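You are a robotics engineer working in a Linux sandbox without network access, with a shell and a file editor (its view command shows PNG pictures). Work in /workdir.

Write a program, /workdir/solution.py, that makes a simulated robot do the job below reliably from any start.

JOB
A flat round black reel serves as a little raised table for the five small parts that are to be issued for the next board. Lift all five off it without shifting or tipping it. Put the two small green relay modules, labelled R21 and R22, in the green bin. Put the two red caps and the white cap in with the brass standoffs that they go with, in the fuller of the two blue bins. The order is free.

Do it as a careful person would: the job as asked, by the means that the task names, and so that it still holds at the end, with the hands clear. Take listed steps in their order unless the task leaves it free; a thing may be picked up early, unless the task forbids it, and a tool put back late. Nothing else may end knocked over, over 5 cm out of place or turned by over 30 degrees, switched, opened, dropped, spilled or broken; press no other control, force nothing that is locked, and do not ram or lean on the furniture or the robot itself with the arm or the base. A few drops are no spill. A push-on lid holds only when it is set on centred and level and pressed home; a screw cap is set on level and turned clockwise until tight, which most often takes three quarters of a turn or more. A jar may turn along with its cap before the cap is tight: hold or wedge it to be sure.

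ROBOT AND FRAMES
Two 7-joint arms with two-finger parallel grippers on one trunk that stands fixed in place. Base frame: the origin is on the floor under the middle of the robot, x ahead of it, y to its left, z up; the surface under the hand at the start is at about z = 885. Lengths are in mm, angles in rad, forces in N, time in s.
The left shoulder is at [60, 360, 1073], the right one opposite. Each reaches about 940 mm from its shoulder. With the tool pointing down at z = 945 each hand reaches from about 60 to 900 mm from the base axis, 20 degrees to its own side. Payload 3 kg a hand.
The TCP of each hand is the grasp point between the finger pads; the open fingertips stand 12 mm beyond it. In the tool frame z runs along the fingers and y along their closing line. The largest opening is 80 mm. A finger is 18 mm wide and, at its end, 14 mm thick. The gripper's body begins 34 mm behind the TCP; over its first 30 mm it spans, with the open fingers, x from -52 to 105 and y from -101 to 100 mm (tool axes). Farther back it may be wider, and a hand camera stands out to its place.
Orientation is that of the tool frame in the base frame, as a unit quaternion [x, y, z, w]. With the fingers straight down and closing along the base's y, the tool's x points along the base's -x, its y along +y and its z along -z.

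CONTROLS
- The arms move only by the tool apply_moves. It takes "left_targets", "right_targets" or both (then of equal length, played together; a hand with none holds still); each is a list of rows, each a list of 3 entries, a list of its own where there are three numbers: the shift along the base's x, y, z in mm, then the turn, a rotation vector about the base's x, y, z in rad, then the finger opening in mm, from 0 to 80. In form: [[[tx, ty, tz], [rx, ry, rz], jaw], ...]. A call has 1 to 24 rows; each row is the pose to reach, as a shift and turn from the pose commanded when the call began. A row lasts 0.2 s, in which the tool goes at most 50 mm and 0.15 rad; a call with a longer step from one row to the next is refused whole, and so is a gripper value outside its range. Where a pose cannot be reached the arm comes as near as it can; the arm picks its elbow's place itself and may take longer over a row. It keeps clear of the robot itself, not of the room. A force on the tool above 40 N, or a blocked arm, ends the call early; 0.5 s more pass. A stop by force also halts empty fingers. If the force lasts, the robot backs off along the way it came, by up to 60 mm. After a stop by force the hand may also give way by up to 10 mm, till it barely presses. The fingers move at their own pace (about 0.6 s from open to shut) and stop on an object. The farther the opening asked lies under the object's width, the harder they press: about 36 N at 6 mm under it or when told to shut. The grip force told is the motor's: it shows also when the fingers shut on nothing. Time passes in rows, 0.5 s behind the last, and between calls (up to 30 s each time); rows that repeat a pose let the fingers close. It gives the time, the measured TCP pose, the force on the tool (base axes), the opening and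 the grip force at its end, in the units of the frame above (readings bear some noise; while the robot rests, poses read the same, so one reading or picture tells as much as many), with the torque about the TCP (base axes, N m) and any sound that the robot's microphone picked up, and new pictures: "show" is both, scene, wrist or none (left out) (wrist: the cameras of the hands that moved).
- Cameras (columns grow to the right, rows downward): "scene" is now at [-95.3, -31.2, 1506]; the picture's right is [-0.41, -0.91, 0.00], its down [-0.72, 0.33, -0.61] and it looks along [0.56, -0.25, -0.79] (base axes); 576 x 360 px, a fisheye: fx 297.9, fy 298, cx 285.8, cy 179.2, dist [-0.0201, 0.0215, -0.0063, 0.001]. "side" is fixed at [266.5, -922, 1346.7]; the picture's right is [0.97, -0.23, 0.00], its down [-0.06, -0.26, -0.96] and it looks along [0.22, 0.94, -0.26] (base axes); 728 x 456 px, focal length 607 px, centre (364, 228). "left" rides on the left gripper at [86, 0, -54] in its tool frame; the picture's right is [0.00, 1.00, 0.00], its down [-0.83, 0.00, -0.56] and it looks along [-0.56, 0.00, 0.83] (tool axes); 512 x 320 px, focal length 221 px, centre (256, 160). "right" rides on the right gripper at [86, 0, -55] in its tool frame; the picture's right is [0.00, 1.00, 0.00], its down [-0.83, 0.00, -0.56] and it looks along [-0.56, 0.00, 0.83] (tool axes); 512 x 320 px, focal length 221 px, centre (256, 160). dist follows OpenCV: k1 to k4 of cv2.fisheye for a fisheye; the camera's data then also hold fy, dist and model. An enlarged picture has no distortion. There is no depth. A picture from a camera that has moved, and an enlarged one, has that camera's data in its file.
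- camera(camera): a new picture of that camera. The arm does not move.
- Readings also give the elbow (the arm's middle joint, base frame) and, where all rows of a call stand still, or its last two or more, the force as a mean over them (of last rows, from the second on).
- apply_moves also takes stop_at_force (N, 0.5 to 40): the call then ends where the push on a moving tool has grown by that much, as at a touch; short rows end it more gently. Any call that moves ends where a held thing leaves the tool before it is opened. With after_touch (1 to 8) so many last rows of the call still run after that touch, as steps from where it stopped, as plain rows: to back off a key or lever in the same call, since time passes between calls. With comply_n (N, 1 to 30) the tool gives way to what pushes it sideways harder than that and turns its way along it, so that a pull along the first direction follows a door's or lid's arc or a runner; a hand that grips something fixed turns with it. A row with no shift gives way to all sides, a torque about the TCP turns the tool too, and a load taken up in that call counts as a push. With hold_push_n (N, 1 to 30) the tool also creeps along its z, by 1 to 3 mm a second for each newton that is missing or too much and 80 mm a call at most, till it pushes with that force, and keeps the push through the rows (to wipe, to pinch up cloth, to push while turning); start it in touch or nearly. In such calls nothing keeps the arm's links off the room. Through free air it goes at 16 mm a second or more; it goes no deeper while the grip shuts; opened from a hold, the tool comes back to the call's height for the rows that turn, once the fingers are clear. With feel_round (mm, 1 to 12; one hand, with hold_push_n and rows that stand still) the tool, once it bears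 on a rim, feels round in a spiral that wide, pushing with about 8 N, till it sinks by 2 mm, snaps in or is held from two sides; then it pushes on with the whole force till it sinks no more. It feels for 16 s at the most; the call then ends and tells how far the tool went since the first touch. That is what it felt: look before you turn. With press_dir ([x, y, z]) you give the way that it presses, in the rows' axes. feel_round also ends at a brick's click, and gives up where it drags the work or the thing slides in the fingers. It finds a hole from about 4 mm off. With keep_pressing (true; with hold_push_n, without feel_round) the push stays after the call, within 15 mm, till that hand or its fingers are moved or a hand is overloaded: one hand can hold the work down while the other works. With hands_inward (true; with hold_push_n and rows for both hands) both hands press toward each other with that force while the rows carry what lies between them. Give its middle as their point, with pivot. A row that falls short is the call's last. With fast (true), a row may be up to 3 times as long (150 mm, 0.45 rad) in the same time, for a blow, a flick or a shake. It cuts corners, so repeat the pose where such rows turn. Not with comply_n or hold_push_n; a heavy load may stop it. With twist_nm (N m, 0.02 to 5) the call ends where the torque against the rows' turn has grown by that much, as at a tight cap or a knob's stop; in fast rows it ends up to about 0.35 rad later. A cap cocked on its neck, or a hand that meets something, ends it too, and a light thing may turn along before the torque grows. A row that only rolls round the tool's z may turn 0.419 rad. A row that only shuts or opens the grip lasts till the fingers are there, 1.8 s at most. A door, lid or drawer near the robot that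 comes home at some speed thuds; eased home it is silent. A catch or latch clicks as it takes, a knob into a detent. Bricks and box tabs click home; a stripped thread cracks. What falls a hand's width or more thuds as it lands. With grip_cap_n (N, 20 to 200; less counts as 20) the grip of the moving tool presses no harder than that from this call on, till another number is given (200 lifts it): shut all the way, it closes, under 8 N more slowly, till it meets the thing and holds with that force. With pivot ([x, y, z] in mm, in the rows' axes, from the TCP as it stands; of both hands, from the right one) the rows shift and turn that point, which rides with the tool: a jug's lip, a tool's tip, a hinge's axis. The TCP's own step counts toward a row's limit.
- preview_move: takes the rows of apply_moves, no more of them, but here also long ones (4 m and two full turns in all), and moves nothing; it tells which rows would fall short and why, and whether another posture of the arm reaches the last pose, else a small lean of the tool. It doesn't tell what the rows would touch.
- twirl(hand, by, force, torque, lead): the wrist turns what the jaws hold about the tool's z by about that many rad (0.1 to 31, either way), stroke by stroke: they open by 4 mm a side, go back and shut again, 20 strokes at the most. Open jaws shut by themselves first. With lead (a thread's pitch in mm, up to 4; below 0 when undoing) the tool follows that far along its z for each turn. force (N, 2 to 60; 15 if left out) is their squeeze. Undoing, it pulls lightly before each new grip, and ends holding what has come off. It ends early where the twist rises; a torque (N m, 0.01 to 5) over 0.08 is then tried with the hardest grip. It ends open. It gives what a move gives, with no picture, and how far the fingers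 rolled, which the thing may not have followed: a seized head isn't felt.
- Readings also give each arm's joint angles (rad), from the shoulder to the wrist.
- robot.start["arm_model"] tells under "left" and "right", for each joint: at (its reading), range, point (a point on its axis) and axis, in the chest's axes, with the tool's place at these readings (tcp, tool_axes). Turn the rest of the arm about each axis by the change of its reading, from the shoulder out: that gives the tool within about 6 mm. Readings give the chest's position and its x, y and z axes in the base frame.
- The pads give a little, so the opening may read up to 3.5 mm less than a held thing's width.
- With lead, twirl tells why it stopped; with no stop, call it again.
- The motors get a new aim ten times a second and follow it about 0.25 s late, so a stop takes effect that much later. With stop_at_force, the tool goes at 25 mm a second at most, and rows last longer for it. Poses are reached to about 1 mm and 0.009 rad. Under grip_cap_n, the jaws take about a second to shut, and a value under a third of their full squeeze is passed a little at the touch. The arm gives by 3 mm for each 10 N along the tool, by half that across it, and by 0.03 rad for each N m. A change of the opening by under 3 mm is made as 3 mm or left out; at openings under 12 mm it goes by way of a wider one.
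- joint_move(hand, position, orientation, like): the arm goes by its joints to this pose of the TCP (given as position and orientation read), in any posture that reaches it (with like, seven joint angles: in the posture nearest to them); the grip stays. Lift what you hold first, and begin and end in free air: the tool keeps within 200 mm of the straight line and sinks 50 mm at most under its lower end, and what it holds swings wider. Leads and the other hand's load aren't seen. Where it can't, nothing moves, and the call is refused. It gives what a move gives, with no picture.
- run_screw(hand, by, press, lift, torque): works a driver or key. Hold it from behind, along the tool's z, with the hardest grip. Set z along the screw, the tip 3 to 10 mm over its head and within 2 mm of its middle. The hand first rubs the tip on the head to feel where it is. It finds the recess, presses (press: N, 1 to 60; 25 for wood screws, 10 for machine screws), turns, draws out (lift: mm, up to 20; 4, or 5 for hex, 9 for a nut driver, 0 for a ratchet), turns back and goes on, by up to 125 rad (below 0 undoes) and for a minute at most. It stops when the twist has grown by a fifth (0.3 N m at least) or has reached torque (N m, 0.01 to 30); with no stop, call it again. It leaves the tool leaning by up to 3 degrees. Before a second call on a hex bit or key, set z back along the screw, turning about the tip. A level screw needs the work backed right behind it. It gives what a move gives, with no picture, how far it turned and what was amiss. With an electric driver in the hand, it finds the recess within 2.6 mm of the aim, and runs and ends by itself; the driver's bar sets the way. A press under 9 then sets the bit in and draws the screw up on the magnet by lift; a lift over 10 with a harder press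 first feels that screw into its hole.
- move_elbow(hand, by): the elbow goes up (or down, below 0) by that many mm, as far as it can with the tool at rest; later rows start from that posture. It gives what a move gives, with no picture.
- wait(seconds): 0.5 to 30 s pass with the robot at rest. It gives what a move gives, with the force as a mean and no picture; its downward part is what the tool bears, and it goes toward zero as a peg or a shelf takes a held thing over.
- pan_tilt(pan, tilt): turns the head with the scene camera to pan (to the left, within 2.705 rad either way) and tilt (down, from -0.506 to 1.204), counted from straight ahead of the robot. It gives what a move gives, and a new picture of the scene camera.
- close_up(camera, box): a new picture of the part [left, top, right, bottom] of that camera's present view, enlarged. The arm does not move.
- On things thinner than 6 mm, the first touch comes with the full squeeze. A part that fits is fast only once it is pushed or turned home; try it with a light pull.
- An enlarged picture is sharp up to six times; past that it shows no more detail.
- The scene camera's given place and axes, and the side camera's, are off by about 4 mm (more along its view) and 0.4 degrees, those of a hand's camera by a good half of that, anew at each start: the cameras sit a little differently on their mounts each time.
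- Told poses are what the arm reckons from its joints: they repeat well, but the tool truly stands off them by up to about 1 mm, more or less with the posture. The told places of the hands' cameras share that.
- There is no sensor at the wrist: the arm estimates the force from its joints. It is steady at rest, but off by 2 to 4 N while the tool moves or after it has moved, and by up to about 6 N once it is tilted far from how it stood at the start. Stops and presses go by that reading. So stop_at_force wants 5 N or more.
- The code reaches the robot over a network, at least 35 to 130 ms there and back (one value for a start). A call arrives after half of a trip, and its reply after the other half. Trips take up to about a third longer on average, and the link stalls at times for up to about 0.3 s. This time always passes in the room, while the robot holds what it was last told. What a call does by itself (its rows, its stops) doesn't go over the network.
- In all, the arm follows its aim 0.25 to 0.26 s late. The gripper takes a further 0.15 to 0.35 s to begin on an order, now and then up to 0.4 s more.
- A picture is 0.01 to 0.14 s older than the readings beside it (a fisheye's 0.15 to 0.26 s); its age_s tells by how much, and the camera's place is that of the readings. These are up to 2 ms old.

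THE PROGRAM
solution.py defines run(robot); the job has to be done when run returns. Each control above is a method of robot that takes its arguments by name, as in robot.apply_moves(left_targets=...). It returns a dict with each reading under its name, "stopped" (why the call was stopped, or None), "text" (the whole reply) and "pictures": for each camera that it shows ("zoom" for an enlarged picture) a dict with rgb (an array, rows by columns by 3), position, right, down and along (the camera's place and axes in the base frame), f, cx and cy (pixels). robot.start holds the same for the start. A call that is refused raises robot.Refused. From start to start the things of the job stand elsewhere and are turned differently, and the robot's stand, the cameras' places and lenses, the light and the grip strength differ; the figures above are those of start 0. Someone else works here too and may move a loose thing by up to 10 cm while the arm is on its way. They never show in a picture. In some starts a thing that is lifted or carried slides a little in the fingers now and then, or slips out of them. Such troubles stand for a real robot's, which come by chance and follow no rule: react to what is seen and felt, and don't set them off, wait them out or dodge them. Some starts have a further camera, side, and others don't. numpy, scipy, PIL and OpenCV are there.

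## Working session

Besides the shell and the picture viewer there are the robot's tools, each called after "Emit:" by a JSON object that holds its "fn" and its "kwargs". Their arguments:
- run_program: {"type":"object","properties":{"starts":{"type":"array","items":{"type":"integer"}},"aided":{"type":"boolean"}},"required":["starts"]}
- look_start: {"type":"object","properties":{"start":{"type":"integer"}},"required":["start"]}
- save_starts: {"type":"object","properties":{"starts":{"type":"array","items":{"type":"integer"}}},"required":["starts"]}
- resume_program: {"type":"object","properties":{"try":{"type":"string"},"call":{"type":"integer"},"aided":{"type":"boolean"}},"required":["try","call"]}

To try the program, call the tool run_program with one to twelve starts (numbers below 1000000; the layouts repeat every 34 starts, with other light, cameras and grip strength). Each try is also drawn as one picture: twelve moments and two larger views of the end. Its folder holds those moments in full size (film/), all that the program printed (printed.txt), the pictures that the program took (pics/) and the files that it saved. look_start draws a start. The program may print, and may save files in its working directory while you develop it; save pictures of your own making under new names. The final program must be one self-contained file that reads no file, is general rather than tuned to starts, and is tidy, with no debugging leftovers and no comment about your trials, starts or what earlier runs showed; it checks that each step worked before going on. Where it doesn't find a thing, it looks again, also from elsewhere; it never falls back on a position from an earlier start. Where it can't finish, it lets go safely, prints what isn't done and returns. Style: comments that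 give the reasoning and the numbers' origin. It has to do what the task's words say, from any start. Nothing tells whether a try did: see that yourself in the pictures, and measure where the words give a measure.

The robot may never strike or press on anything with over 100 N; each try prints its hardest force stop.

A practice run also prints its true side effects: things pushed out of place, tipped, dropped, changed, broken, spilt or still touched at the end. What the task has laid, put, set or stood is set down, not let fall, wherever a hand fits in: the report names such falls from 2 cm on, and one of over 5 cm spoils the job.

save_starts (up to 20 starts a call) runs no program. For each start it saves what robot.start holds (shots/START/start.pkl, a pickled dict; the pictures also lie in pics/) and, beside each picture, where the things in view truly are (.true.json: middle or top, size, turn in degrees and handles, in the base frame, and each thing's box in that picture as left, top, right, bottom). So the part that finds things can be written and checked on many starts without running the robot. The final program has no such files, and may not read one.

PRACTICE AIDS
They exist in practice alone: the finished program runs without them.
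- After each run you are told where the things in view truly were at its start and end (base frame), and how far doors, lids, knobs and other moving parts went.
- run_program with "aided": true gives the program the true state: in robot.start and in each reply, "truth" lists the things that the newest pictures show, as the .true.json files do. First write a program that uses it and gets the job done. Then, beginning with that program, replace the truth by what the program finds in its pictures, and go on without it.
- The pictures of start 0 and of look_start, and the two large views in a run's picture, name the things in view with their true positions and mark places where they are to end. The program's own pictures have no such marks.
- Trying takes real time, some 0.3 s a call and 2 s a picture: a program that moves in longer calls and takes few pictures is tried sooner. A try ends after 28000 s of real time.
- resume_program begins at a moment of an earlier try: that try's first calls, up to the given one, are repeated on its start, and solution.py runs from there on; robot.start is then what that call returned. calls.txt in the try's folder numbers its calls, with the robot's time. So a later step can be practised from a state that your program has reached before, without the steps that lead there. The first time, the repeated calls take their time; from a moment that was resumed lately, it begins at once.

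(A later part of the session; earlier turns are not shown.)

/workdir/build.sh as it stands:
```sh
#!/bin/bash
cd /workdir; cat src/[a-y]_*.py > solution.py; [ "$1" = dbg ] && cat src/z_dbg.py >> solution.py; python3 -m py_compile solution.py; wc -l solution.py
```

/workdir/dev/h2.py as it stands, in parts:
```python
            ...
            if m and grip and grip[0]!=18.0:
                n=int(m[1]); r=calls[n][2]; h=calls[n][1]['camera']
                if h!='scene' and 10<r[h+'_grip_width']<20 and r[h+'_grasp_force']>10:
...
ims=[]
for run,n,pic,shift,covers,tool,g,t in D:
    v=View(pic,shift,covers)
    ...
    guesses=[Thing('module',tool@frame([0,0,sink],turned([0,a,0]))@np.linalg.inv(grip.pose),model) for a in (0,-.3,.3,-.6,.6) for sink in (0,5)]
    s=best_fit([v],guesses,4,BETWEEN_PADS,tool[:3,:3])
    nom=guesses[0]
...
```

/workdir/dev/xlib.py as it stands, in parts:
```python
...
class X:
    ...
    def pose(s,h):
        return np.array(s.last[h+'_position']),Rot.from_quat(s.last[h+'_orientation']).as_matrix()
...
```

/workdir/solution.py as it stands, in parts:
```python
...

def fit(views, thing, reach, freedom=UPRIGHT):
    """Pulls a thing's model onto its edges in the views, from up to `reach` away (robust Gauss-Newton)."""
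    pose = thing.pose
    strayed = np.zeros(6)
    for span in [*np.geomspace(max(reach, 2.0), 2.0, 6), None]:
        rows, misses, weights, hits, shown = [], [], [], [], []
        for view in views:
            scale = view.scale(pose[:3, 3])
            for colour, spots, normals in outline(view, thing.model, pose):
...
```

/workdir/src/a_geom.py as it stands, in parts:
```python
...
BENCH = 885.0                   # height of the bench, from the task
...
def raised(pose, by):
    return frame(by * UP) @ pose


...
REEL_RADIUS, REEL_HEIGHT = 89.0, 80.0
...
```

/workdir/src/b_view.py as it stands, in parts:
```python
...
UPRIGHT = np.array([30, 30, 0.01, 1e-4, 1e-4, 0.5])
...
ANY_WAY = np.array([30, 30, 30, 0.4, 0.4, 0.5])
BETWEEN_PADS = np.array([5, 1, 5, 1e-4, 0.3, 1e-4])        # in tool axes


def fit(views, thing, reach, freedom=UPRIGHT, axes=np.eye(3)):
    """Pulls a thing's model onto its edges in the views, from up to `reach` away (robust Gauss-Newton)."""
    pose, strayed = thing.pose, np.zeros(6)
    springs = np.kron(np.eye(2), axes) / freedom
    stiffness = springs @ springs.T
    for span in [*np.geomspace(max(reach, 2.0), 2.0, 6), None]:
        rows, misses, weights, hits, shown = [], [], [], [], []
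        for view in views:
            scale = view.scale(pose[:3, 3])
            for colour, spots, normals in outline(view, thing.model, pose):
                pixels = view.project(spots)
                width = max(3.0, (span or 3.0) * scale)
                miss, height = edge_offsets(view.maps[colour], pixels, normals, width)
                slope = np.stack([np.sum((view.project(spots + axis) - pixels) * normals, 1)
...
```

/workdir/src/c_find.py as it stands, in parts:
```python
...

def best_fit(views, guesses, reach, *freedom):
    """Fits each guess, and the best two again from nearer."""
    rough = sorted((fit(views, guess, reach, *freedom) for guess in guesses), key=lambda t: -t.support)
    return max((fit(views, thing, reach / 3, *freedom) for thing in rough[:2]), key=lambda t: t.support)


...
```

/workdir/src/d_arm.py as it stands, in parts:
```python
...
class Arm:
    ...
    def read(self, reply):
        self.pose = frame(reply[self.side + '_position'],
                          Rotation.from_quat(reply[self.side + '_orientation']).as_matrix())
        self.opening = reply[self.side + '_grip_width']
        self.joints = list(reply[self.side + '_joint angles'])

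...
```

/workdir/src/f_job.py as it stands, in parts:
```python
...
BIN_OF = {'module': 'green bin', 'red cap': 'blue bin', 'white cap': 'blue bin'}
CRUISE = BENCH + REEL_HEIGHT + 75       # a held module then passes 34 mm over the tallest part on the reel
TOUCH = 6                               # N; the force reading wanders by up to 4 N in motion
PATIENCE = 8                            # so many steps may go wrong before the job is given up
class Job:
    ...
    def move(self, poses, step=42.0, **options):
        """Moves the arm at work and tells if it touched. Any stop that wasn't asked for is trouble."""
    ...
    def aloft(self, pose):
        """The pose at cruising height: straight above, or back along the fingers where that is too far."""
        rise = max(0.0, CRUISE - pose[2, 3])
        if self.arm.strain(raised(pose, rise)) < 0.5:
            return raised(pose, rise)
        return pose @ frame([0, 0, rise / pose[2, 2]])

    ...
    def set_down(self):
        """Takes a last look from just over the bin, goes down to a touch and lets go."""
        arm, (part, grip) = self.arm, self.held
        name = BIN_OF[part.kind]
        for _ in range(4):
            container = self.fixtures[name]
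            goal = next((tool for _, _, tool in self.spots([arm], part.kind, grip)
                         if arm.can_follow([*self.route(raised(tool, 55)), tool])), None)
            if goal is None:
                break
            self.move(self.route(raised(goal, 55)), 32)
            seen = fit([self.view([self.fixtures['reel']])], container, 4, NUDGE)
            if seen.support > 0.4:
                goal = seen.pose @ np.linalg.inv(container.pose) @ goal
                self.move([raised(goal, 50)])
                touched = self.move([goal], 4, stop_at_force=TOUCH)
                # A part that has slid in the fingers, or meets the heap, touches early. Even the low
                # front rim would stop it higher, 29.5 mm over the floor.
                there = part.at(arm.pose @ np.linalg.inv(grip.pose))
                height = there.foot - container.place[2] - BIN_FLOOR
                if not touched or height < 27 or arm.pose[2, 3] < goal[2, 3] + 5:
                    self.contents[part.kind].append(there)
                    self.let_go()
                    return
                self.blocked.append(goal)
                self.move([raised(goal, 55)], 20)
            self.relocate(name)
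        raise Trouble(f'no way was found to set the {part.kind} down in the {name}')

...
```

```bash
cd /workdir && python3 - <<'E'
p='dev/h2.py'; s=open(p).read()
s=s.replace("r=calls[n][2]; h=calls[n][1]['camera']","r=[c[2] for c in calls[:n] if c[0] in('apply_moves','start') and c[2]][-1]; h=calls[n][1]['camera']")
open(p,'w').write(s)
E
python3 dev/h2.py
```

```text
013_start0 31 15.2 180 true tilt 0 foot 944.0 | nominal foot 943 | seen tilt 0 foot 944 s0.73 err [-1.34 -0.39  0.55] 0.5s
013_start0 58 15.2 0 true tilt 0 foot 950.0 | nominal foot 948 | seen tilt 5 foot 942 s0.74 err [-1.64 -5.88 -3.97] 0.3s
014_start11 34 15.2 0 true tilt 0 foot 943.0 | nominal foot 943 | seen tilt 1 foot 935 s0.75 err [-0.75 -9.11 -7.46] 0.3s
014_start11 55 18.9 -90 true tilt 0 foot 972.0 | nominal foot 971 | seen tilt 2 foot 965 s0.94 err [ 0.16 -7.68 -6.08] 0.3s
014_start11 61 18.9 -90 true tilt 5 foot 1034.0 | nominal foot 1033 | seen tilt 3 foot 1029 s0.91 err [ 0.05 -6.67 -6.54] 0.3s
014_start11 64 18.9 -90 true tilt 0 foot 972.0 | nominal foot 971 | seen tilt 2 foot 965 s0.91 err [ 0.05 -8.01 -6.24] 0.3s
014_start11 70 18.9 -90 true tilt 6 foot 1033.0 | nominal foot 1033 | seen tilt 4 foot 1028 s0.91 err [-0.16 -6.58 -6.32] 0.3s
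014_start11 73 18.9 -90 true tilt 0 foot 972.0 | nominal foot 971 | seen tilt 2 foot 965 s0.91 err [-0.2  -8.55 -5.88] 0.7s
014_start11 79 18.9 -90 true tilt 6 foot 1034.0 | nominal foot 1034 | seen tilt 4 foot 1029 s0.91 err [ 0.15 -7.22 -6.64] 0.2s
014_start11 82 18.9 -90 true tilt 0 foot 972.0 | nominal foot 971 | seen tilt 2 foot 965 s0.85 err [-0.39 -7.43 -5.46] 0.2s
014_start11 88 18.9 -90 true tilt 5 foot 1035.0 | nominal foot 1034 | seen tilt 3 foot 1029 s0.88 err [ 0.03 -6.86 -6.48] 0.2s
014_start11 106 15.2 0 true tilt 4 foot 939.0 | nominal foot 944 | seen tilt 11 foot 931 s0.67 err [ 1.05 -3.86 -3.83] 0.2s
014_start14 36 15.2 180 true tilt 0 foot 943.0 | nominal foot 942 | seen tilt 6 foot 941 s0.70 err [-0.24 -0.45  2.34] 0.2s
014_start14 58 15.2 180 true tilt 0 foot 945.0 | nominal foot 943 | seen tilt 4 foot 944 s0.64 err [ 0.28 -0.54  2.14] 0.2s
014_start19 31 15.2 180 true tilt 0 foot 943.0 | nominal foot 943 | seen tilt 8 foot 941 s0.76 err [0.9  0.32 3.62] 0.2s
014_start19 53 18.9 90 true tilt 0 foot 955.0 | nominal foot 955 | seen tilt 4 foot 953 s0.73 err [-0.64  0.33  0.2 ] 0.7s
014_start21 43 15.2 180 true tilt 0 foot 944.0 | nominal foot 942 | seen tilt 8 foot 941 s0.74 err [-1.34 -0.45  2.61] 0.3s
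014_start21 69 15.2 0 true tilt 0 foot 950.0 | nominal foot 949 | seen tilt 7 foot 946 s0.42 err [ 1.33 -5.41  0.99] 0.2s
014_start7 32 15.2 180 true tilt 0 foot 943.0 | nominal foot 943 | seen tilt 1 foot 943 s0.78 err [0.98 0.79 0.26] 0.3s
014_start7 56 15.2 180 true tilt 0 foot 950.0 | nominal foot 949 | seen tilt 33 foot 916 s0.61 err [  1.36  -3.38 -13.8 ] 0.2s
014_start7 59 15.2 180 true tilt 20 foot 1018.0 | nominal foot 1031 | seen tilt 17 foot 1023 s0.67 err [0.66 0.6  2.88] 0.3s
014_start7 63 15.2 180 true tilt 21 foot 1018.0 | nominal foot 1031 | seen tilt 19 foot 1017 s0.80 err [ 0.9   1.62 -1.53] 0.3s
014_start7 72 15.2 180 true tilt 20 foot 1019.0 | nominal foot 1032 | seen tilt 17 foot 1020 s0.78 err [ 1.47  2.61 -1.19] 0.3s
014_start7 75 15.2 180 true tilt 20 foot 1018.0 | nominal foot 1031 | seen tilt 18 foot 1023 s0.68 err [0.73 0.05 2.91] 0.3s
014_start7 94 15.2 180 true tilt 0 foot 949.0 | nominal foot 949 | seen tilt 5 foot 950 s0.57 err [ 0.82 -0.2   3.65] 0.3s
014_start7 97 15.2 180 true tilt 20 foot 1017.0 | nominal foot 1031 | seen tilt 17 foot 1022 s0.66 err [ 1.01 -0.66  2.95] 0.3s
014_start7 101 15.2 180 true tilt 20 foot 1018.0 | nominal foot 1031 | seen tilt 22 foot 1016 s0.70 err [-0.11 -0.93 -1.05] 0.3s
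014_start7 110 15.2 180 true tilt 20 foot 1018.0 | nominal foot 1031 | seen tilt 21 foot 1017 s0.74 err [-0.15 -0.16 -0.59] 0.3s
014_start7 113 15.2 180 true tilt 20 foot 1018.0 | nominal foot 1031 | seen tilt 21 foot 1018 s0.75 err [ 1.33 -0.94  0.45] 0.3s
014_start7 132 15.2 180 true tilt 0 foot 949.0 | nominal foot 949 | seen tilt 4 foot 949 s0.59 err [0.6  0.59 3.38] 0.3s
014_start7 135 15.2 180 true tilt 20 foot 1019.0 | nominal foot 1031 | seen tilt 17 foot 1024 s0.67 err [ 0.72 -0.05  2.65] 0.3s
014_start7 139 15.2 180 true tilt 20 foot 1018.0 | nominal foot 1031 | seen tilt 17 foot 1018 s0.78 err [ 1.85  2.79 -1.57] 0.3s
014_start7 148 15.2 180 true tilt 20 foot 1019.0 | nominal foot 1032 | seen tilt 17 foot 1019 s0.75 err [ 1.89  3.56 -2.06] 0.3s
014_start7 151 15.2 180 true tilt 20 foot 1018.0 | nominal foot 1031 | seen tilt 17 foot 1022 s0.67 err [1.03 0.62 2.33] 0.3s
014_start7 170 15.2 180 true tilt 0 foot 948.0 | nominal foot 948 | seen tilt 4 foot 949 s0.56 err [ 0.79 -0.05  3.61] 0.3s
014_start7 173 15.2 180 true tilt 21 foot 1018.0 | nominal foot 1032 | seen tilt 17 foot 1023 s0.66 err [ 0.51 -0.13  3.38] 0.3s
014_start7 177 15.2 180 true tilt 20 foot 1018.0 | nominal foot 1031 | seen tilt 17 foot 1022 s0.65 err [0.51 0.62 1.66] 0.3s
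014_start7 186 15.2 180 true tilt 20 foot 1018.0 | nominal foot 1031 | seen tilt 21 foot 1018 s0.69 err [ 0.33 -0.77  0.32] 0.3s
014_start7 189 15.2 180 true tilt 20 foot 1018.0 | nominal foot 1032 | seen tilt 17 foot 1024 s0.69 err [ 1.22 -0.27  2.68] 0.3s
014_start7 208 15.2 180 true tilt 1 foot 949.0 | nominal foot 949 | seen tilt 3 foot 950 s0.53 err [ 0.81 -0.23  2.51] 0.3s
014_start7 211 15.2 180 true tilt 20 foot 1019.0 | nominal foot 1031 | seen tilt 17 foot 1023 s0.66 err [ 0.8  -0.7   2.97] 0.3s
014_start7 215 15.2 180 true tilt 20 foot 1019.0 | nominal foot 1032 | seen tilt 17 foot 1022 s0.65 err [0.73 0.34 1.92] 0.3s
014_start7 224 15.2 180 true tilt 20 foot 1018.0 | nominal foot 1031 | seen tilt 21 foot 1017 s0.71 err [ 0.61 -0.51  0.04] 0.3s
014_start7 227 15.2 180 true tilt 20 foot 1019.0 | nominal foot 1032 | seen tilt 21 foot 1018 s0.72 err [ 1.05 -0.03 -0.63] 0.3s
014_start7 246 15.2 180 true tilt 1 foot 948.0 | nominal foot 949 | seen tilt 4 foot 949 s0.55 err [ 0.78 -0.15  2.48] 0.3s
014_start7 249 15.2 180 true tilt 20 foot 1018.0 | nominal foot 1032 | seen tilt 17 foot 1023 s0.66 err [ 1.03 -0.75  3.1 ] 0.3s
014_start7 253 15.2 180 true tilt 21 foot 1017.0 | nominal foot 1031 | seen tilt 18 foot 1019 s0.68 err [1.12 0.87 0.84] 0.3s
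014_start7 262 15.2 180 true tilt 20 foot 1018.0 | nominal foot 1031 | seen tilt 22 foot 1017 s0.70 err [-0.01 -0.26 -0.49] 0.3s
014_start7 265 15.2 180 true tilt 21 foot 1018.0 | nominal foot 1031 | seen tilt 22 foot 1017 s0.73 err [ 0.68 -0.73 -0.3 ] 0.3s
014_start7 285 18.9 -90 true tilt 0 foot 950.0 | nominal foot 948 | seen tilt 3 foot 944 s0.85 err [-5.64 -0.02 -4.32] 0.3s
016_start11 39 15.2 0 true tilt 1 foot 942.0 | nominal foot 943 | seen tilt 1 foot 934 s0.76 err [-0.29 -9.23 -7.11] 0.3s
016_start11 65 15.2 0 true tilt 0 foot 942.0 | nominal foot 943 | seen tilt 7 foot 932 s0.69 err [-0.18 -6.13 -5.77] 0.3s
016_start21 36 15.2 180 true tilt 1 foot 942.0 | nominal foot 942 | seen tilt 7 foot 941 s0.74 err [-0.93  0.11  2.6 ] 0.3s
016_start21 66 15.2 180 true tilt 0 foot 950.0 | nominal foot 949 | seen tilt 2 foot 949 s0.87 err [ 0.44 -0.55  1.46] 0.3s
016_start22 49 15.2 180 true tilt 2 foot 941.0 | nominal foot 943 | seen tilt 6 foot 941 s0.77 err [0.73 0.34 2.06] 0.3s
016_start22 75 15.2 180 true tilt 0 foot 944.0 | nominal foot 943 | seen tilt 7 foot 941 s0.75 err [ 0.12 -0.13  1.69] 0.3s
016_start29 37 15.2 180 true tilt 30 foot 912.0 | nominal foot 943 | seen tilt 24 foot 918 s0.75 err [1.   1.03 2.05] 0.3s
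016_start29 43 15.2 180 true tilt 28 foot 1084.0 | nominal foot 1113 | seen tilt 24 foot 1090 s0.70 err [1.12 1.1  2.79] 0.3s
016_start29 47 15.2 180 true tilt 29 foot 913.0 | nominal foot 943 | seen tilt 26 foot 918 s0.67 err [ 0.24 -0.07  2.82] 0.3s
016_start29 53 15.2 180 true tilt 26 foot 1085.0 | nominal foot 1113 | seen tilt 23 foot 1091 s0.70 err [-0.24 -0.75  3.35] 0.3s
016_start29 57 15.2 180 true tilt 27 foot 914.0 | nominal foot 943 | seen tilt 28 foot 914 s0.80 err [1.34 0.22 0.19] 0.4s
016_start29 63 15.2 180 true tilt 26 foot 1086.0 | nominal foot 1113 | seen tilt 24 foot 1089 s0.71 err [ 1.26 -0.56  1.68] 0.3s
016_start29 67 15.2 180 true tilt 27 foot 914.0 | nominal foot 943 | seen tilt 28 foot 914 s0.74 err [ 2.02 -0.02  0.02] 0.3s
016_start29 73 15.2 180 true tilt 26 foot 1085.0 | nominal foot 1112 | seen tilt 23 foot 1090 s0.70 err [1.4  0.57 3.37] 0.3s
016_start29 95 15.2 180 true tilt 0 foot 943.0 | nominal foot 943 | seen tilt 4 foot 942 s0.67 err [ 2.24 -1.16  2.22] 0.3s
016_start29 122 15.2 180 true tilt 6 foot 935.0 | nominal foot 942 | seen tilt 7 foot 934 s0.65 err [ 0.55 -0.86 -0.12] 0.3s
016_start6 38 15.2 180 true tilt 0 foot 944.0 | nominal foot 943 | seen tilt 1 foot 943 s0.76 err [ 1.07  0.45 -0.66] 0.2s
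016_start6 65 15.2 180 true tilt 1 foot 950.0 | nominal foot 949 | seen tilt 1 foot 950 s0.79 err [0.58 0.24 0.12] 0.2s
```

```bash
cd /workdir && python3 - <<'E'
p='dev/h2.py'; s=open(p).read()
s=s.replace("for run,n,pic,shift,covers,tool,g,t in D:","D=[d for d in D if not(d[0]=='014_start7' and d[1] not in(32,56,94,285)) and not (d[0]=='014_start11' and 60<d[1]<100)]\nFREE=np.array(eval(sys.argv[1]))\nfor run,n,pic,shift,covers,tool,g,t in D:").replace("4,BETWEEN_PADS","4,FREE")
open(p,'w').write(s)
E
python3 dev/h2.py "[1,.5,1,1e-4,.3,1e-4]"
```

```text
013_start0 31 15.2 180 true tilt 0 foot 944.0 | nominal foot 943 | seen tilt 1 foot 943 s0.78 err [-0.13 -0.37 -0.79] 0.3s
013_start0 58 15.2 0 true tilt 0 foot 950.0 | nominal foot 948 | seen tilt 4 foot 943 s0.69 err [-0.93 -5.66 -3.73] 0.2s
014_start11 34 15.2 0 true tilt 0 foot 943.0 | nominal foot 943 | seen tilt 5 foot 935 s0.69 err [-0.9  -4.96 -4.74] 0.3s
014_start11 55 18.9 -90 true tilt 0 foot 972.0 | nominal foot 971 | seen tilt 0 foot 968 s0.91 err [ 0.29 -3.98 -3.88] 0.3s
014_start11 106 15.2 0 true tilt 4 foot 939.0 | nominal foot 944 | seen tilt 12 foot 932 s0.66 err [ 0.99 -2.07 -2.55] 0.2s
014_start14 36 15.2 180 true tilt 0 foot 943.0 | nominal foot 942 | seen tilt 0 foot 943 s0.77 err [-0.36 -0.71 -0.15] 0.3s
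014_start14 58 15.2 180 true tilt 0 foot 945.0 | nominal foot 943 | seen tilt 8 foot 934 s0.64 err [ 0.57 -2.51 -6.02] 0.3s
014_start19 31 15.2 180 true tilt 0 foot 943.0 | nominal foot 943 | seen tilt 9 foot 940 s0.73 err [0.4  0.4  3.47] 0.3s
014_start19 53 18.9 90 true tilt 0 foot 955.0 | nominal foot 955 | seen tilt 1 foot 953 s0.84 err [-0.21  1.71 -1.84] 0.3s
014_start21 43 15.2 180 true tilt 0 foot 944.0 | nominal foot 942 | seen tilt 1 foot 943 s0.69 err [-0.3  -0.51 -0.31] 0.3s
014_start21 69 15.2 0 true tilt 0 foot 950.0 | nominal foot 949 | seen tilt 12 foot 946 s0.38 err [ 1.13 -0.19  4.57] 0.2s
014_start7 32 15.2 180 true tilt 0 foot 943.0 | nominal foot 943 | seen tilt 0 foot 943 s0.78 err [0.43 0.69 0.02] 0.3s
014_start7 56 15.2 180 true tilt 0 foot 950.0 | nominal foot 949 | seen tilt 3 foot 950 s0.59 err [1.19 0.38 1.45] 0.2s
014_start7 94 15.2 180 true tilt 0 foot 949.0 | nominal foot 949 | seen tilt 3 foot 949 s0.57 err [0.7  0.72 2.57] 0.3s
014_start7 285 18.9 -90 true tilt 0 foot 950.0 | nominal foot 948 | seen tilt 3 foot 945 s0.85 err [-4.67 -0.   -3.68] 0.2s
016_start11 39 15.2 0 true tilt 1 foot 942.0 | nominal foot 943 | seen tilt 1 foot 936 s0.75 err [-0.2  -7.67 -5.84] 0.2s
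016_start11 65 15.2 0 true tilt 0 foot 942.0 | nominal foot 943 | seen tilt 20 foot 935 s0.46 err [1.14 0.51 5.79] 0.2s
016_start21 36 15.2 180 true tilt 1 foot 942.0 | nominal foot 942 | seen tilt 1 foot 943 s0.75 err [-0.62  0.    0.27] 0.3s
016_start21 66 15.2 180 true tilt 0 foot 950.0 | nominal foot 949 | seen tilt 1 foot 948 s0.89 err [ 0.41 -0.28  0.43] 0.3s
016_start22 49 15.2 180 true tilt 2 foot 941.0 | nominal foot 943 | seen tilt 6 foot 939 s0.77 err [-1.   -0.63 -0.02] 0.3s
016_start22 75 15.2 180 true tilt 0 foot 944.0 | nominal foot 943 | seen tilt 6 foot 940 s0.77 err [ 1.81  0.81 -0.51] 0.3s
016_start29 37 15.2 180 true tilt 30 foot 912.0 | nominal foot 943 | seen tilt 25 foot 918 s0.72 err [1.57 0.72 2.82] 0.3s
016_start29 43 15.2 180 true tilt 28 foot 1084.0 | nominal foot 1113 | seen tilt 22 foot 1093 s0.69 err [1.7  0.86 5.08] 0.3s
016_start29 47 15.2 180 true tilt 29 foot 913.0 | nominal foot 943 | seen tilt 23 foot 922 s0.69 err [-0.27  0.07  5.54] 0.3s
016_start29 53 15.2 180 true tilt 26 foot 1085.0 | nominal foot 1113 | seen tilt 23 foot 1090 s0.70 err [-0.1  -0.82  2.93] 0.3s
016_start29 57 15.2 180 true tilt 27 foot 914.0 | nominal foot 943 | seen tilt 26 foot 917 s0.70 err [ 1.39 -0.14  2.22] 0.6s
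016_start29 63 15.2 180 true tilt 26 foot 1086.0 | nominal foot 1113 | seen tilt 24 foot 1089 s0.71 err [ 1.12 -0.87  1.98] 0.3s
016_start29 67 15.2 180 true tilt 27 foot 914.0 | nominal foot 943 | seen tilt 23 foot 922 s0.69 err [ 2.87 -0.05  5.36] 0.2s
016_start29 73 15.2 180 true tilt 26 foot 1085.0 | nominal foot 1112 | seen tilt 24 foot 1089 s0.70 err [1.43 0.54 3.13] 0.3s
016_start29 95 15.2 180 true tilt 0 foot 943.0 | nominal foot 943 | seen tilt 2 foot 943 s0.66 err [ 2.11 -1.15  1.08] 0.2s
016_start29 122 15.2 180 true tilt 6 foot 935.0 | nominal foot 942 | seen tilt 6 foot 934 s0.76 err [ 1.72 -1.52 -0.8 ] 0.3s
016_start6 38 15.2 180 true tilt 0 foot 944.0 | nominal foot 943 | seen tilt 1 foot 943 s0.75 err [ 1.06  0.48 -0.77] 0.3s
016_start6 65 15.2 180 true tilt 1 foot 950.0 | nominal foot 949 | seen tilt 4 foot 947 s0.82 err [ 1.73 -1.88 -0.52] 0.3s
```

View /workdir/dev/t.png

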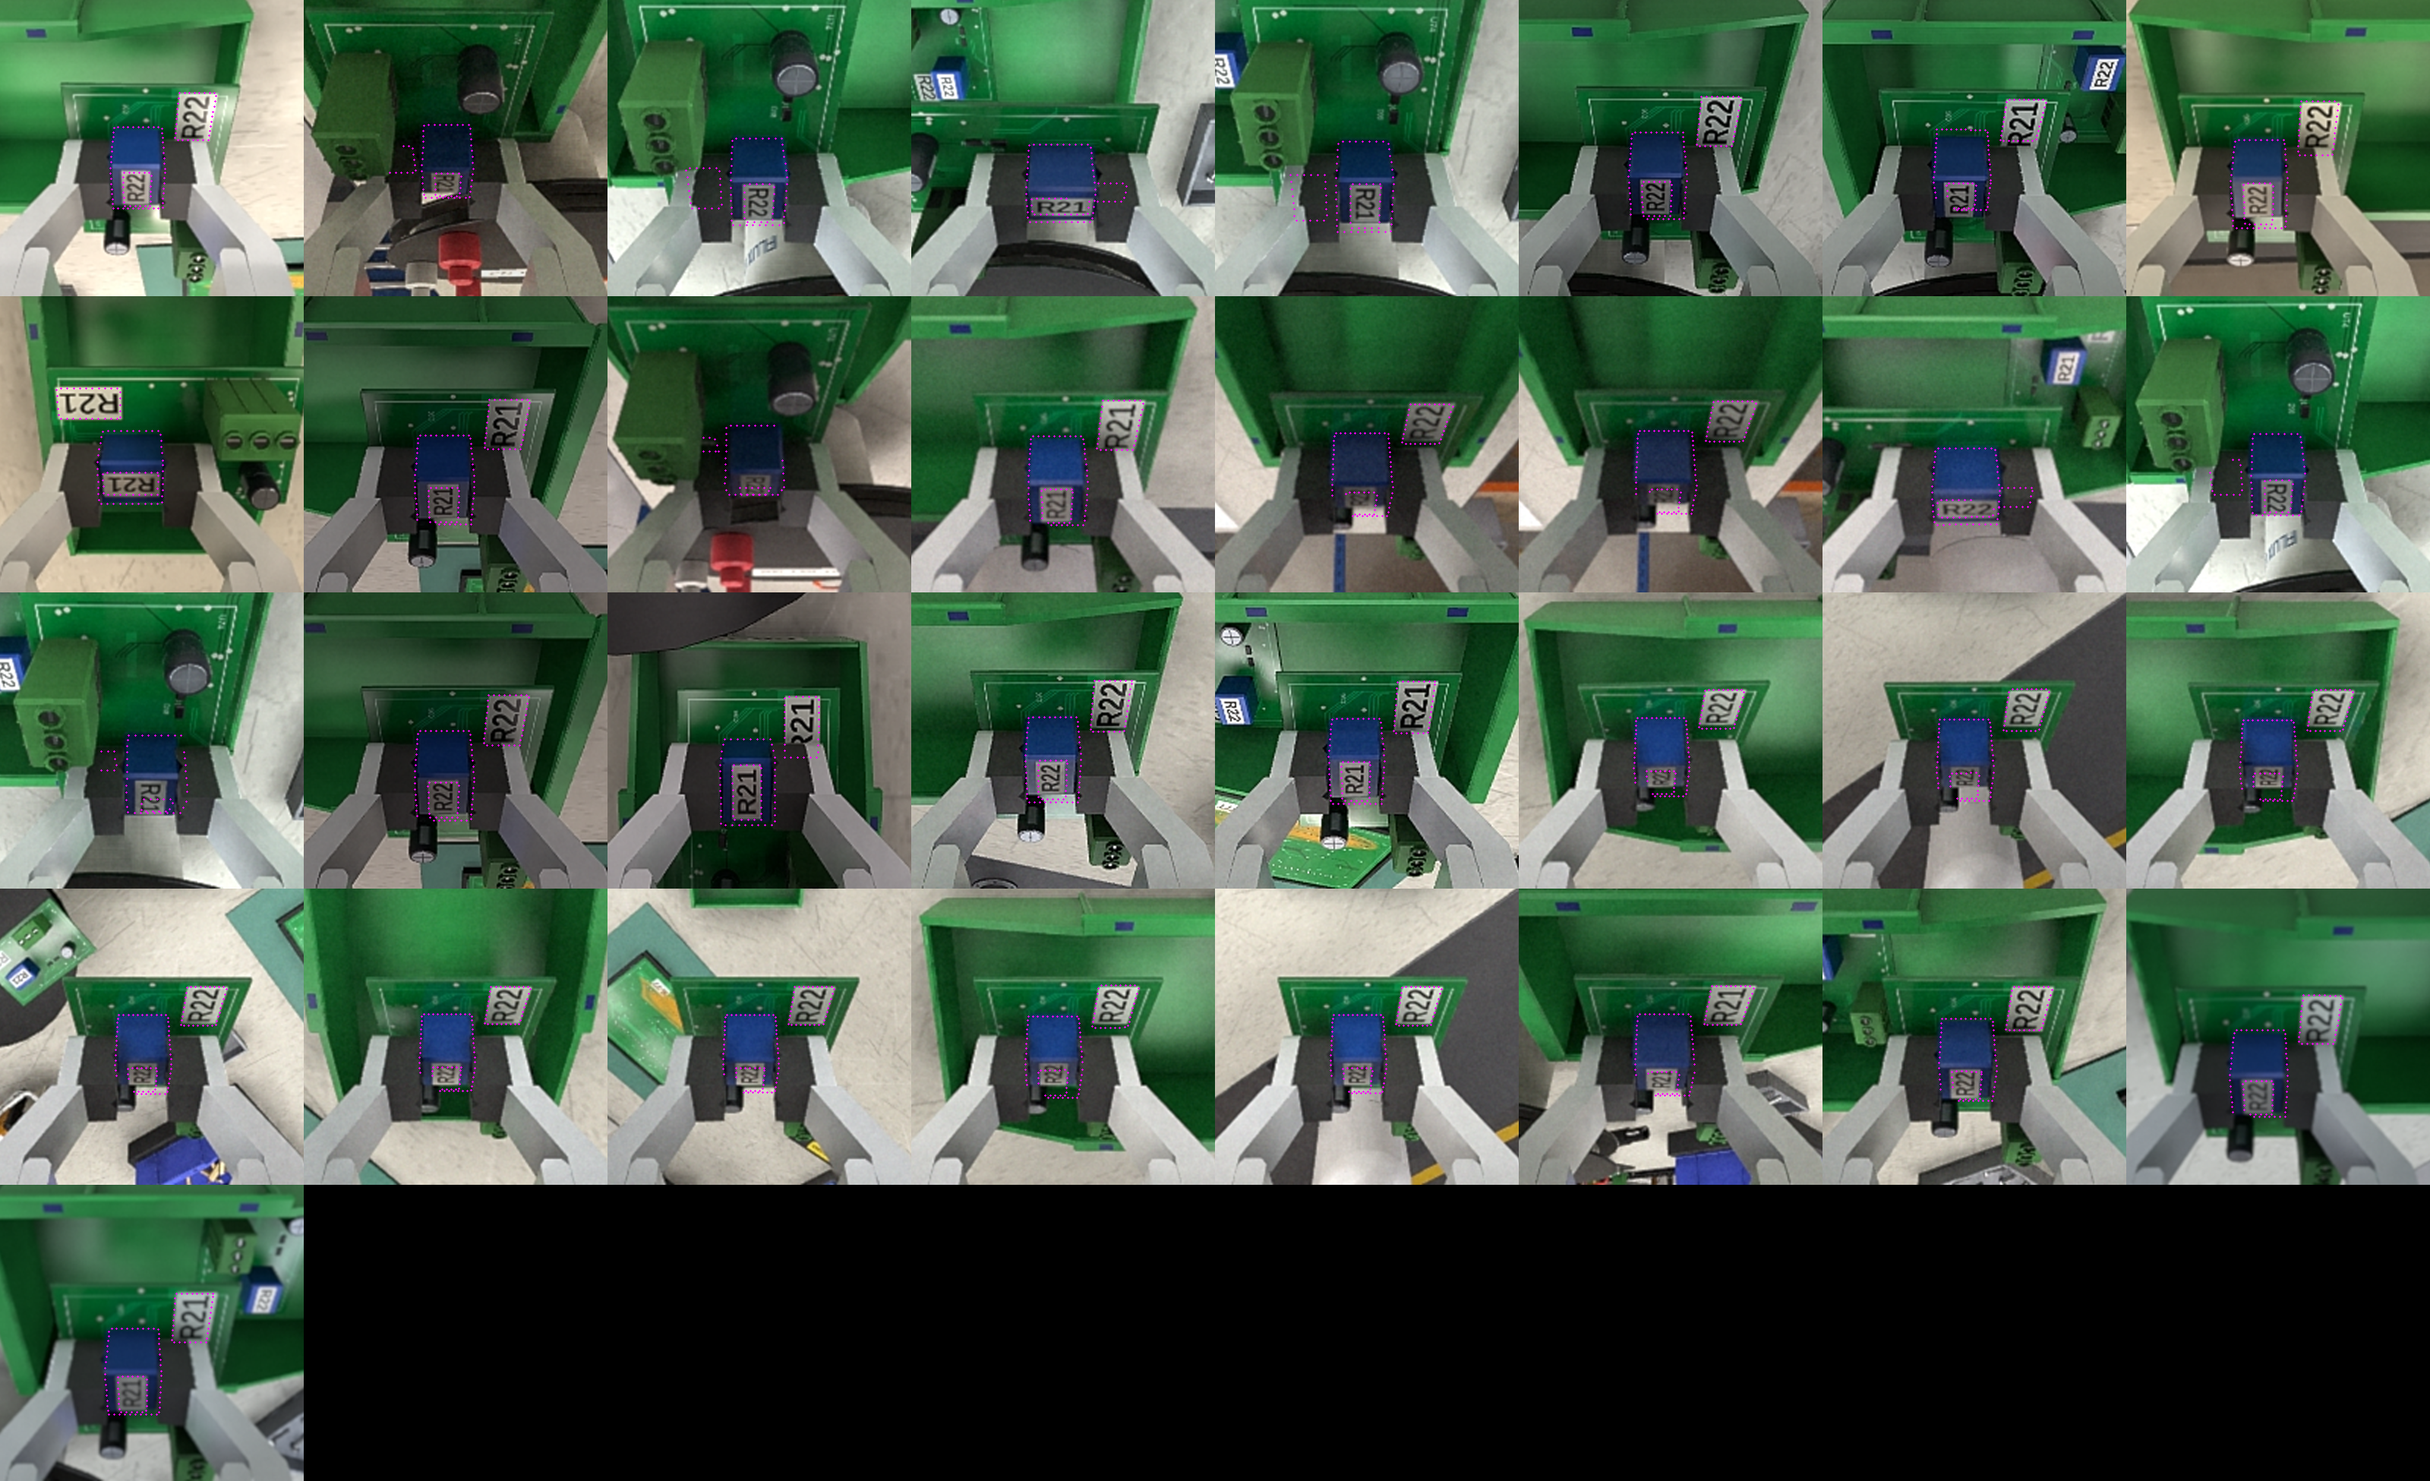

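```bash
cd /workdir && python3 - <<'E'
p='src/b_view.py'; s=open(p).read()
s=s.replace('''def fit(views, thing, reach, freedom=UPRIGHT, axes=np.eye(3)):''','''def fit(views, thing, reach, freedom=UPRIGHT):''').replace('''    pose, strayed = thing.pose, np.zeros(6)
    springs = np.kron(np.eye(2), axes) / freedom
    stiffness = springs @ springs.T
''','''    pose, strayed, stiffness = thing.pose, np.zeros(6), np.diag(freedom ** -2.0)
''').replace('''BETWEEN_PADS = np.array([5, 1, 5, 1e-4, 0.3, 1e-4])        # in tool axes
''','')
open(p,'w').write(s)
p='src/c_find.py'; s=open(p).read()
s=s.replace("*freedom","freedom")
open(p,'w').write(s)
p='src/f_job.py'; s=open(p).read()
s=s.replace('''CRUISE = BENCH + REEL_HEIGHT + 75       # a held module then passes 34 mm over the tallest part on the reel
''','''CRUISE = BENCH + REEL_HEIGHT + 75       # the fingertips then pass 39 mm over the tallest part on the reel
SWING = 45                              # how much lower a module's long end can hang when it turns in the pads
''')
s=s.replace('''        rise = max(0.0, CRUISE - pose[2, 3])
''','''        swing = SWING if self.held and self.held[0].kind == 'module' else 0
        rise = max(0.0, CRUISE + swing / 2 - pose[2, 3])
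''')
s=s.replace('''        for _ in range(4):
            container = self.fixtures[name]
            goal = next(''','''        # A part that has slid in the fingers, or meets the heap, touches early. Even the low front
        # rim would stop it higher than this, 29.5 mm over the floor.
        highest = 27
        for _ in range(4):
            container = self.fixtures[name]
            goal = next(''')
s=s.replace('''                # A part that has slid in the fingers, or meets the heap, touches early. Even the low
                # front rim would stop it higher, 29.5 mm over the floor.
''','')
s=s.replace("if not touched or height < 27 or","if not touched or height < highest or")
s=s.replace('''                self.blocked.append(goal)
                self.move([raised(goal, 55)], 20)
''','''                if part.kind == 'module':           # stopped so high again, it stands on its swung-down end
                    highest = SWING
                self.blocked.append(goal)
                self.move([raised(goal, 55)], 20)
''')
open(p,'w').write(s)
E
./build.sh dbg
```

```text
1212 solution.py
```

Emit:
{"fn": "run_program", "kwargs": {"starts": [6,29,22,11], "aided": true}}

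```text
start 6: the program ran to its end; ended at 317 s after 191 calls; force stops 0; side effects: none; picture: runs/017_start6/film.png
truly, at the start (base frame, mm): relay module middle [455.0, -53.0, 977.0], turned -90.0 degrees; green pass bin top [461.0, 73.0, 888.0], turned -153.0 degrees; relay module middle [455.0, -147.0, 977.0], turned -90.0 degrees; red dust cap middle [375.0, -40.0, 974.0], turned -90.0 degrees; main standoff bin top [911.0, -114.0, 916.0], turned -90.0 degrees; white dust cap middle [350.0, -100.0, 974.0], turned -90.0 degrees; red dust cap middle [375.0, -160.0, 974.0], turned -90.0 degrees; component reel middle [420.0, -100.0, 958.0], turned -90.0 degrees; freshly soldered board middle [640.0, 200.0, 890.0], turned -90.0 degrees; steel screw middle [618.0, -9.0, 891.0], turned -53.0 degrees; steel screw middle [639.0, -9.0, 891.0], turned -29.0 degrees; steel screw middle [661.0, -9.0, 891.0], turned -5.0 degrees; green pass bin middle [460.0, 72.0, 907.0], turned -153.0 degrees; grey screw dish middle [641.0, -30.0, 892.0], turned -90.0 degrees; steel screw middle [617.0, -45.0, 891.0], turned -41.0 degrees; steel screw middle [638.0, -45.0, 891.0], turned -17.0 degrees
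truly, at the end (base frame, mm): relay module middle [440.0, 62.0, 900.0], turned 117.0 degrees; green pass bin top [461.0, 73.0, 888.0], turned -153.0 degrees; relay module middle [488.0, 85.0, 900.0], turned -63.0 degrees; red dust cap middle [927.0, -119.0, 945.0], turned -79.0 degrees; main standoff bin top [911.0, -114.0, 916.0], turned -90.0 degrees; white dust cap middle [913.0, -82.0, 940.0], turned -77.0 degrees; red dust cap middle [885.0, -142.0, 938.0], turned -29.0 degrees; component reel middle [420.0, -100.0, 958.0], turned -90.0 degrees; route card middle [570.0, 650.0, 886.0], turned -90.0 degrees
truly, parts that move: front left spare board standoff turns from 0 (shut) to 1440 (open) degrees: 0 at the start, 0 to 0 on the way, 0 at the end; left edge near spare board standoff turns from 0 (shut) to 1440 (open) degrees: 1440 at the start, 1440 to 1440 on the way, 1440 at the end; second row middle spare board standoff turns from 0 (shut) to 1440 (open) degrees: 1440 at the start, 1440 to 1440 on the way, 1440 at the end; third row left spare board standoff turns from 0 (shut) to 1440 (open) degrees: 1440 at the start, 1440 to 1440 on the way, 1440 at the end; driver spindle slides from 0 (shut) to 8 (open) mm: -0 at the start, -0 to -0 on the way, -0 at the end; left edge far spare board standoff turns from 0 (shut) to 1440 (open) degrees: 1440 at the start, 1440 to 1440 on the way, 1440 at the end; hexagon socket turns from 0 (shut) to 360 (open) degrees: 0 at the start, 0 to 0 on the way, 0 at the end
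Trying again: the module slipped out of the fingers.
Trying again: the white cap is not where it was.
Done: all five parts were seen in their bins.

start 29: the program ran to its end; ended at 287 s after 160 calls; force stops 0; side effects: none; picture: runs/017_start29/film.png
truly, at the start (base frame, mm): relay module middle [405.0, -3.0, 977.0], turned -90.0 degrees; green pass bin top [374.0, 126.0, 888.0], turned -128.0 degrees; relay module middle [405.0, -97.0, 977.0], turned -90.0 degrees; red dust cap middle [325.0, 10.0, 974.0], turned -90.0 degrees; main standoff bin top [861.0, -64.0, 916.0], turned -90.0 degrees; white dust cap middle [300.0, -50.0, 974.0], turned -90.0 degrees; red dust cap middle [325.0, -110.0, 974.0], turned -90.0 degrees; component reel middle [370.0, -50.0, 958.0], turned -90.0 degrees; bowl controller plug middle [886.0, 440.0, 1100.0], turned -90.0 degrees; amber standoff driver middle [573.0, -220.0, 913.0], turned 180.0 degrees; freshly soldered board middle [590.0, 250.0, 890.0], turned -90.0 degrees; bowl controller cord middle [860.0, 465.0, 1027.0]; driver spindle middle [555.0, -106.0, 916.0], slid to -0.0 (shut 0.0, open 8.0); feed rate dial middle [741.0, 442.0, 928.0], turned to -45.0 degrees (shut -45.0, open 45.0); hexagon socket middle [555.0, -81.0, 916.0], turned to 0.0 degrees (shut 0.0, open 360.0); steel screw middle [618.0, 40.0, 891.0], turned -5.0 degrees
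truly, at the end (base frame, mm): relay module middle [357.0, 108.0, 901.0], turned 142.0 degrees; green pass bin top [374.0, 126.0, 888.0], turned -128.0 degrees; relay module middle [388.0, 146.0, 900.0], turned 141.0 degrees; red dust cap middle [856.0, -41.0, 936.0], turned -90.0 degrees; white dust cap middle [868.0, -82.0, 950.0], turned -93.0 degrees; red dust cap middle [877.0, -4.0, 925.0], turned 168.0 degrees; component reel middle [370.0, -50.0, 958.0], turned -90.0 degrees; route card middle [520.0, 700.0, 886.0], turned -90.0 degrees; orange driver cord middle [557.0, -689.0, 892.0]; antistatic brush middle [540.0, 480.0, 902.0], turned -80.0 degrees; front right spare board standoff middle [631.0, -608.0, 917.0], turned to 0.0 degrees (shut 0.0, open 1440.0)
truly, parts that move: driver spindle slides from 0 (shut) to 8 (open) mm: -0 at the start, -0 to -0 on the way, -0 at the end; feed rate dial turns from -45 (shut) to 45 (open) degrees: -45 at the start, -45 to -45 on the way, -45 at the end; hexagon socket turns from 0 (shut) to 360 (open) degrees: 0 at the start, 0 to 0 on the way, 0 at the end; front left spare board standoff turns from 0 (shut) to 1440 (open) degrees: 0 at the start, 0 to 0 on the way, 0 at the end; left edge near spare board standoff turns from 0 (shut) to 1440 (open) degrees: 1440 at the start, 1440 to 1440 on the way, 1440 at the end; front right spare board standoff turns from 0 (shut) to 1440 (open) degrees: 0 at the start, 0 to 0 on the way, 0 at the end
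Done: all five parts were seen in their bins.

start 22: the program ran to its end; ended at 434 s after 271 calls; force stops 0; side effects: none; picture: runs/017_start22/film.png
truly, at the start (base frame, mm): relay module middle [455.0, -3.0, 977.0], turned -90.0 degrees; green pass bin top [468.0, 211.0, 888.0], turned 114.0 degrees; relay module middle [455.0, -97.0, 977.0], turned -90.0 degrees; red dust cap middle [375.0, 10.0, 974.0], turned -90.0 degrees; main standoff bin top [911.0, -64.0, 916.0], turned -90.0 degrees; white dust cap middle [350.0, -50.0, 974.0], turned -90.0 degrees; red dust cap middle [375.0, -110.0, 974.0], turned -90.0 degrees; component reel middle [420.0, -50.0, 958.0], turned -90.0 degrees; amber standoff driver middle [623.0, -220.0, 913.0], turned 180.0 degrees; driver spindle middle [605.0, -106.0, 916.0], slid to -0.0 (shut 0.0, open 8.0); hexagon socket middle [605.0, -81.0, 916.0], turned to 0.0 degrees (shut 0.0, open 360.0); green pass bin middle [468.0, 212.0, 907.0], turned 114.0 degrees; freshly soldered board middle [640.0, 250.0, 890.0], turned -90.0 degrees; brass standoff middle [765.0, -86.0, 923.0], turned -152.0 degrees; left edge near spare board standoff middle [776.0, -392.0, 914.0], turned to 1440.0 degrees (shut 0.0, open 1440.0); brass standoff middle [769.0, -68.0, 925.0], turned 65.0 degrees
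truly, at the end (base frame, mm): relay module middle [486.0, 175.0, 900.0], turned 24.0 degrees; green pass bin top [468.0, 211.0, 888.0], turned 114.0 degrees; relay module middle [457.0, 233.0, 896.0], turned -153.0 degrees; red dust cap middle [883.0, -95.0, 938.0], turned -42.0 degrees; main standoff bin top [911.0, -64.0, 916.0], turned -90.0 degrees; white dust cap middle [902.0, -50.0, 945.0], turned -101.0 degrees; red dust cap middle [919.0, -98.0, 951.0], turned -86.0 degrees; component reel middle [420.0, -50.0, 958.0], turned -90.0 degrees; route card middle [570.0, 700.0, 886.0], turned -90.0 degrees; orange driver cord middle [607.0, -689.0, 892.0]
truly, parts that move: driver spindle slides from 0 (shut) to 8 (open) mm: -0 at the start, -0 to -0 on the way, -0 at the end; hexagon socket turns from 0 (shut) to 360 (open) degrees: 0 at the start, 0 to 0 on the way, 0 at the end; left edge near spare board standoff turns from 0 (shut) to 1440 (open) degrees: 1440 at the start, 1440 to 1440 on the way, 1440 at the end; feed rate dial turns from -45 (shut) to 45 (open) degrees: -45 at the start, -45 to -45 on the way, -45 at the end; front left spare board standoff turns from 0 (shut) to 1440 (open) degrees: 0 at the start, 0 to 0 on the way, 0 at the end
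Trying again: the module slipped out of the fingers.
Trying again: the white cap is not where it was.
Not done: 1 of 2 module(s) seen in the green bin.

start 11: the program ran to its end; ended at 267 s after 160 calls; force stops 0; side effects: none; picture: runs/017_start11/film.png
truly, at the start (base frame, mm): relay module middle [355.0, -53.0, 977.0], turned -90.0 degrees; green pass bin top [302.0, 62.0, 888.0], turned 178.0 degrees; relay module middle [355.0, -147.0, 977.0], turned -90.0 degrees; red dust cap middle [275.0, -40.0, 974.0], turned -90.0 degrees; main standoff bin top [811.0, -114.0, 916.0], turned -90.0 degrees; white dust cap middle [250.0, -100.0, 974.0], turned -90.0 degrees; red dust cap middle [275.0, -160.0, 974.0], turned -90.0 degrees; component reel middle [320.0, -100.0, 958.0], turned -90.0 degrees; front left spare board standoff middle [584.0, -503.0, 917.0], turned to 0.0 degrees (shut 0.0, open 1440.0); green pass bin middle [301.0, 62.0, 907.0], turned 178.0 degrees; second row left spare board standoff middle [634.0, -498.0, 914.0], turned to 1440.0 degrees (shut 0.0, open 1440.0); left edge near spare board standoff middle [676.0, -442.0, 914.0], turned to 1440.0 degrees (shut 0.0, open 1440.0); amber standoff driver middle [523.0, -270.0, 913.0], turned -180.0 degrees; third row left spare board standoff middle [684.0, -500.0, 914.0], turned to 1440.0 degrees (shut 0.0, open 1440.0); left edge far spare board standoff middle [717.0, -442.0, 914.0], turned to 1440.0 degrees (shut 0.0, open 1440.0); second row middle spare board standoff middle [611.0, -586.0, 914.0], turned to 1440.0 degrees (shut 0.0, open 1440.0)
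truly, at the end (base frame, mm): relay module middle [338.0, 65.0, 900.0], turned -92.0 degrees; green pass bin top [302.0, 62.0, 888.0], turned 178.0 degrees; relay module middle [283.0, 63.0, 900.0], turned -92.0 degrees; red dust cap middle [828.0, -77.0, 931.0], turned -86.0 degrees; main standoff bin top [811.0, -114.0, 916.0], turned -90.0 degrees; white dust cap middle [810.0, -76.0, 933.0], turned -81.0 degrees; red dust cap middle [789.0, -136.0, 938.0], turned -109.0 degrees; component reel middle [320.0, -100.0, 958.0], turned -90.0 degrees; route card middle [470.0, 650.0, 886.0], turned -90.0 degrees; orange driver cord middle [507.0, -739.0, 892.0]; front right spare board standoff middle [581.0, -657.0, 917.0], turned to 0.0 degrees (shut 0.0, open 1440.0); rubber stamp middle [600.0, 690.0, 924.0], turned -90.0 degrees; second row middle spare board standoff middle [611.0, -586.0, 914.0], turned to 1440.0 degrees (shut 0.0, open 1440.0); antistatic brush middle [490.0, 430.0, 902.0], turned -80.0 degrees; ink pad middle [590.0, 560.0, 893.0], turned -90.0 degrees; front left spare board standoff middle [584.0, -503.0, 917.0], turned to 0.0 degrees (shut 0.0, open 1440.0)
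truly, parts that move: front left spare board standoff turns from 0 (shut) to 1440 (open) degrees: 0 at the start, 0 to 0 on the way, 0 at the end; second row left spare board standoff turns from 0 (shut) to 1440 (open) degrees: 1440 at the start, 1440 to 1440 on the way, 1440 at the end; left edge near spare board standoff turns from 0 (shut) to 1440 (open) degrees: 1440 at the start, 1440 to 1440 on the way, 1440 at the end; third row left spare board standoff turns from 0 (shut) to 1440 (open) degrees: 1440 at the start, 1440 to 1440 on the way, 1440 at the end; left edge far spare board standoff turns from 0 (shut) to 1440 (open) degrees: 1440 at the start, 1440 to 1440 on the way, 1440 at the end; second row middle spare board standoff turns from 0 (shut) to 1440 (open) degrees: 1440 at the start, 1440 to 1440 on the way, 1440 at the end; front right spare board standoff turns from 0 (shut) to 1440 (open) degrees: 0 at the start, 0 to 0 on the way, 0 at the end; second row right spare board standoff turns from 0 (shut) to 1440 (open) degrees: 1440 at the start, 1440 to 1440 on the way, 1440 at the end
Done: all five parts were seen in their bins.
```

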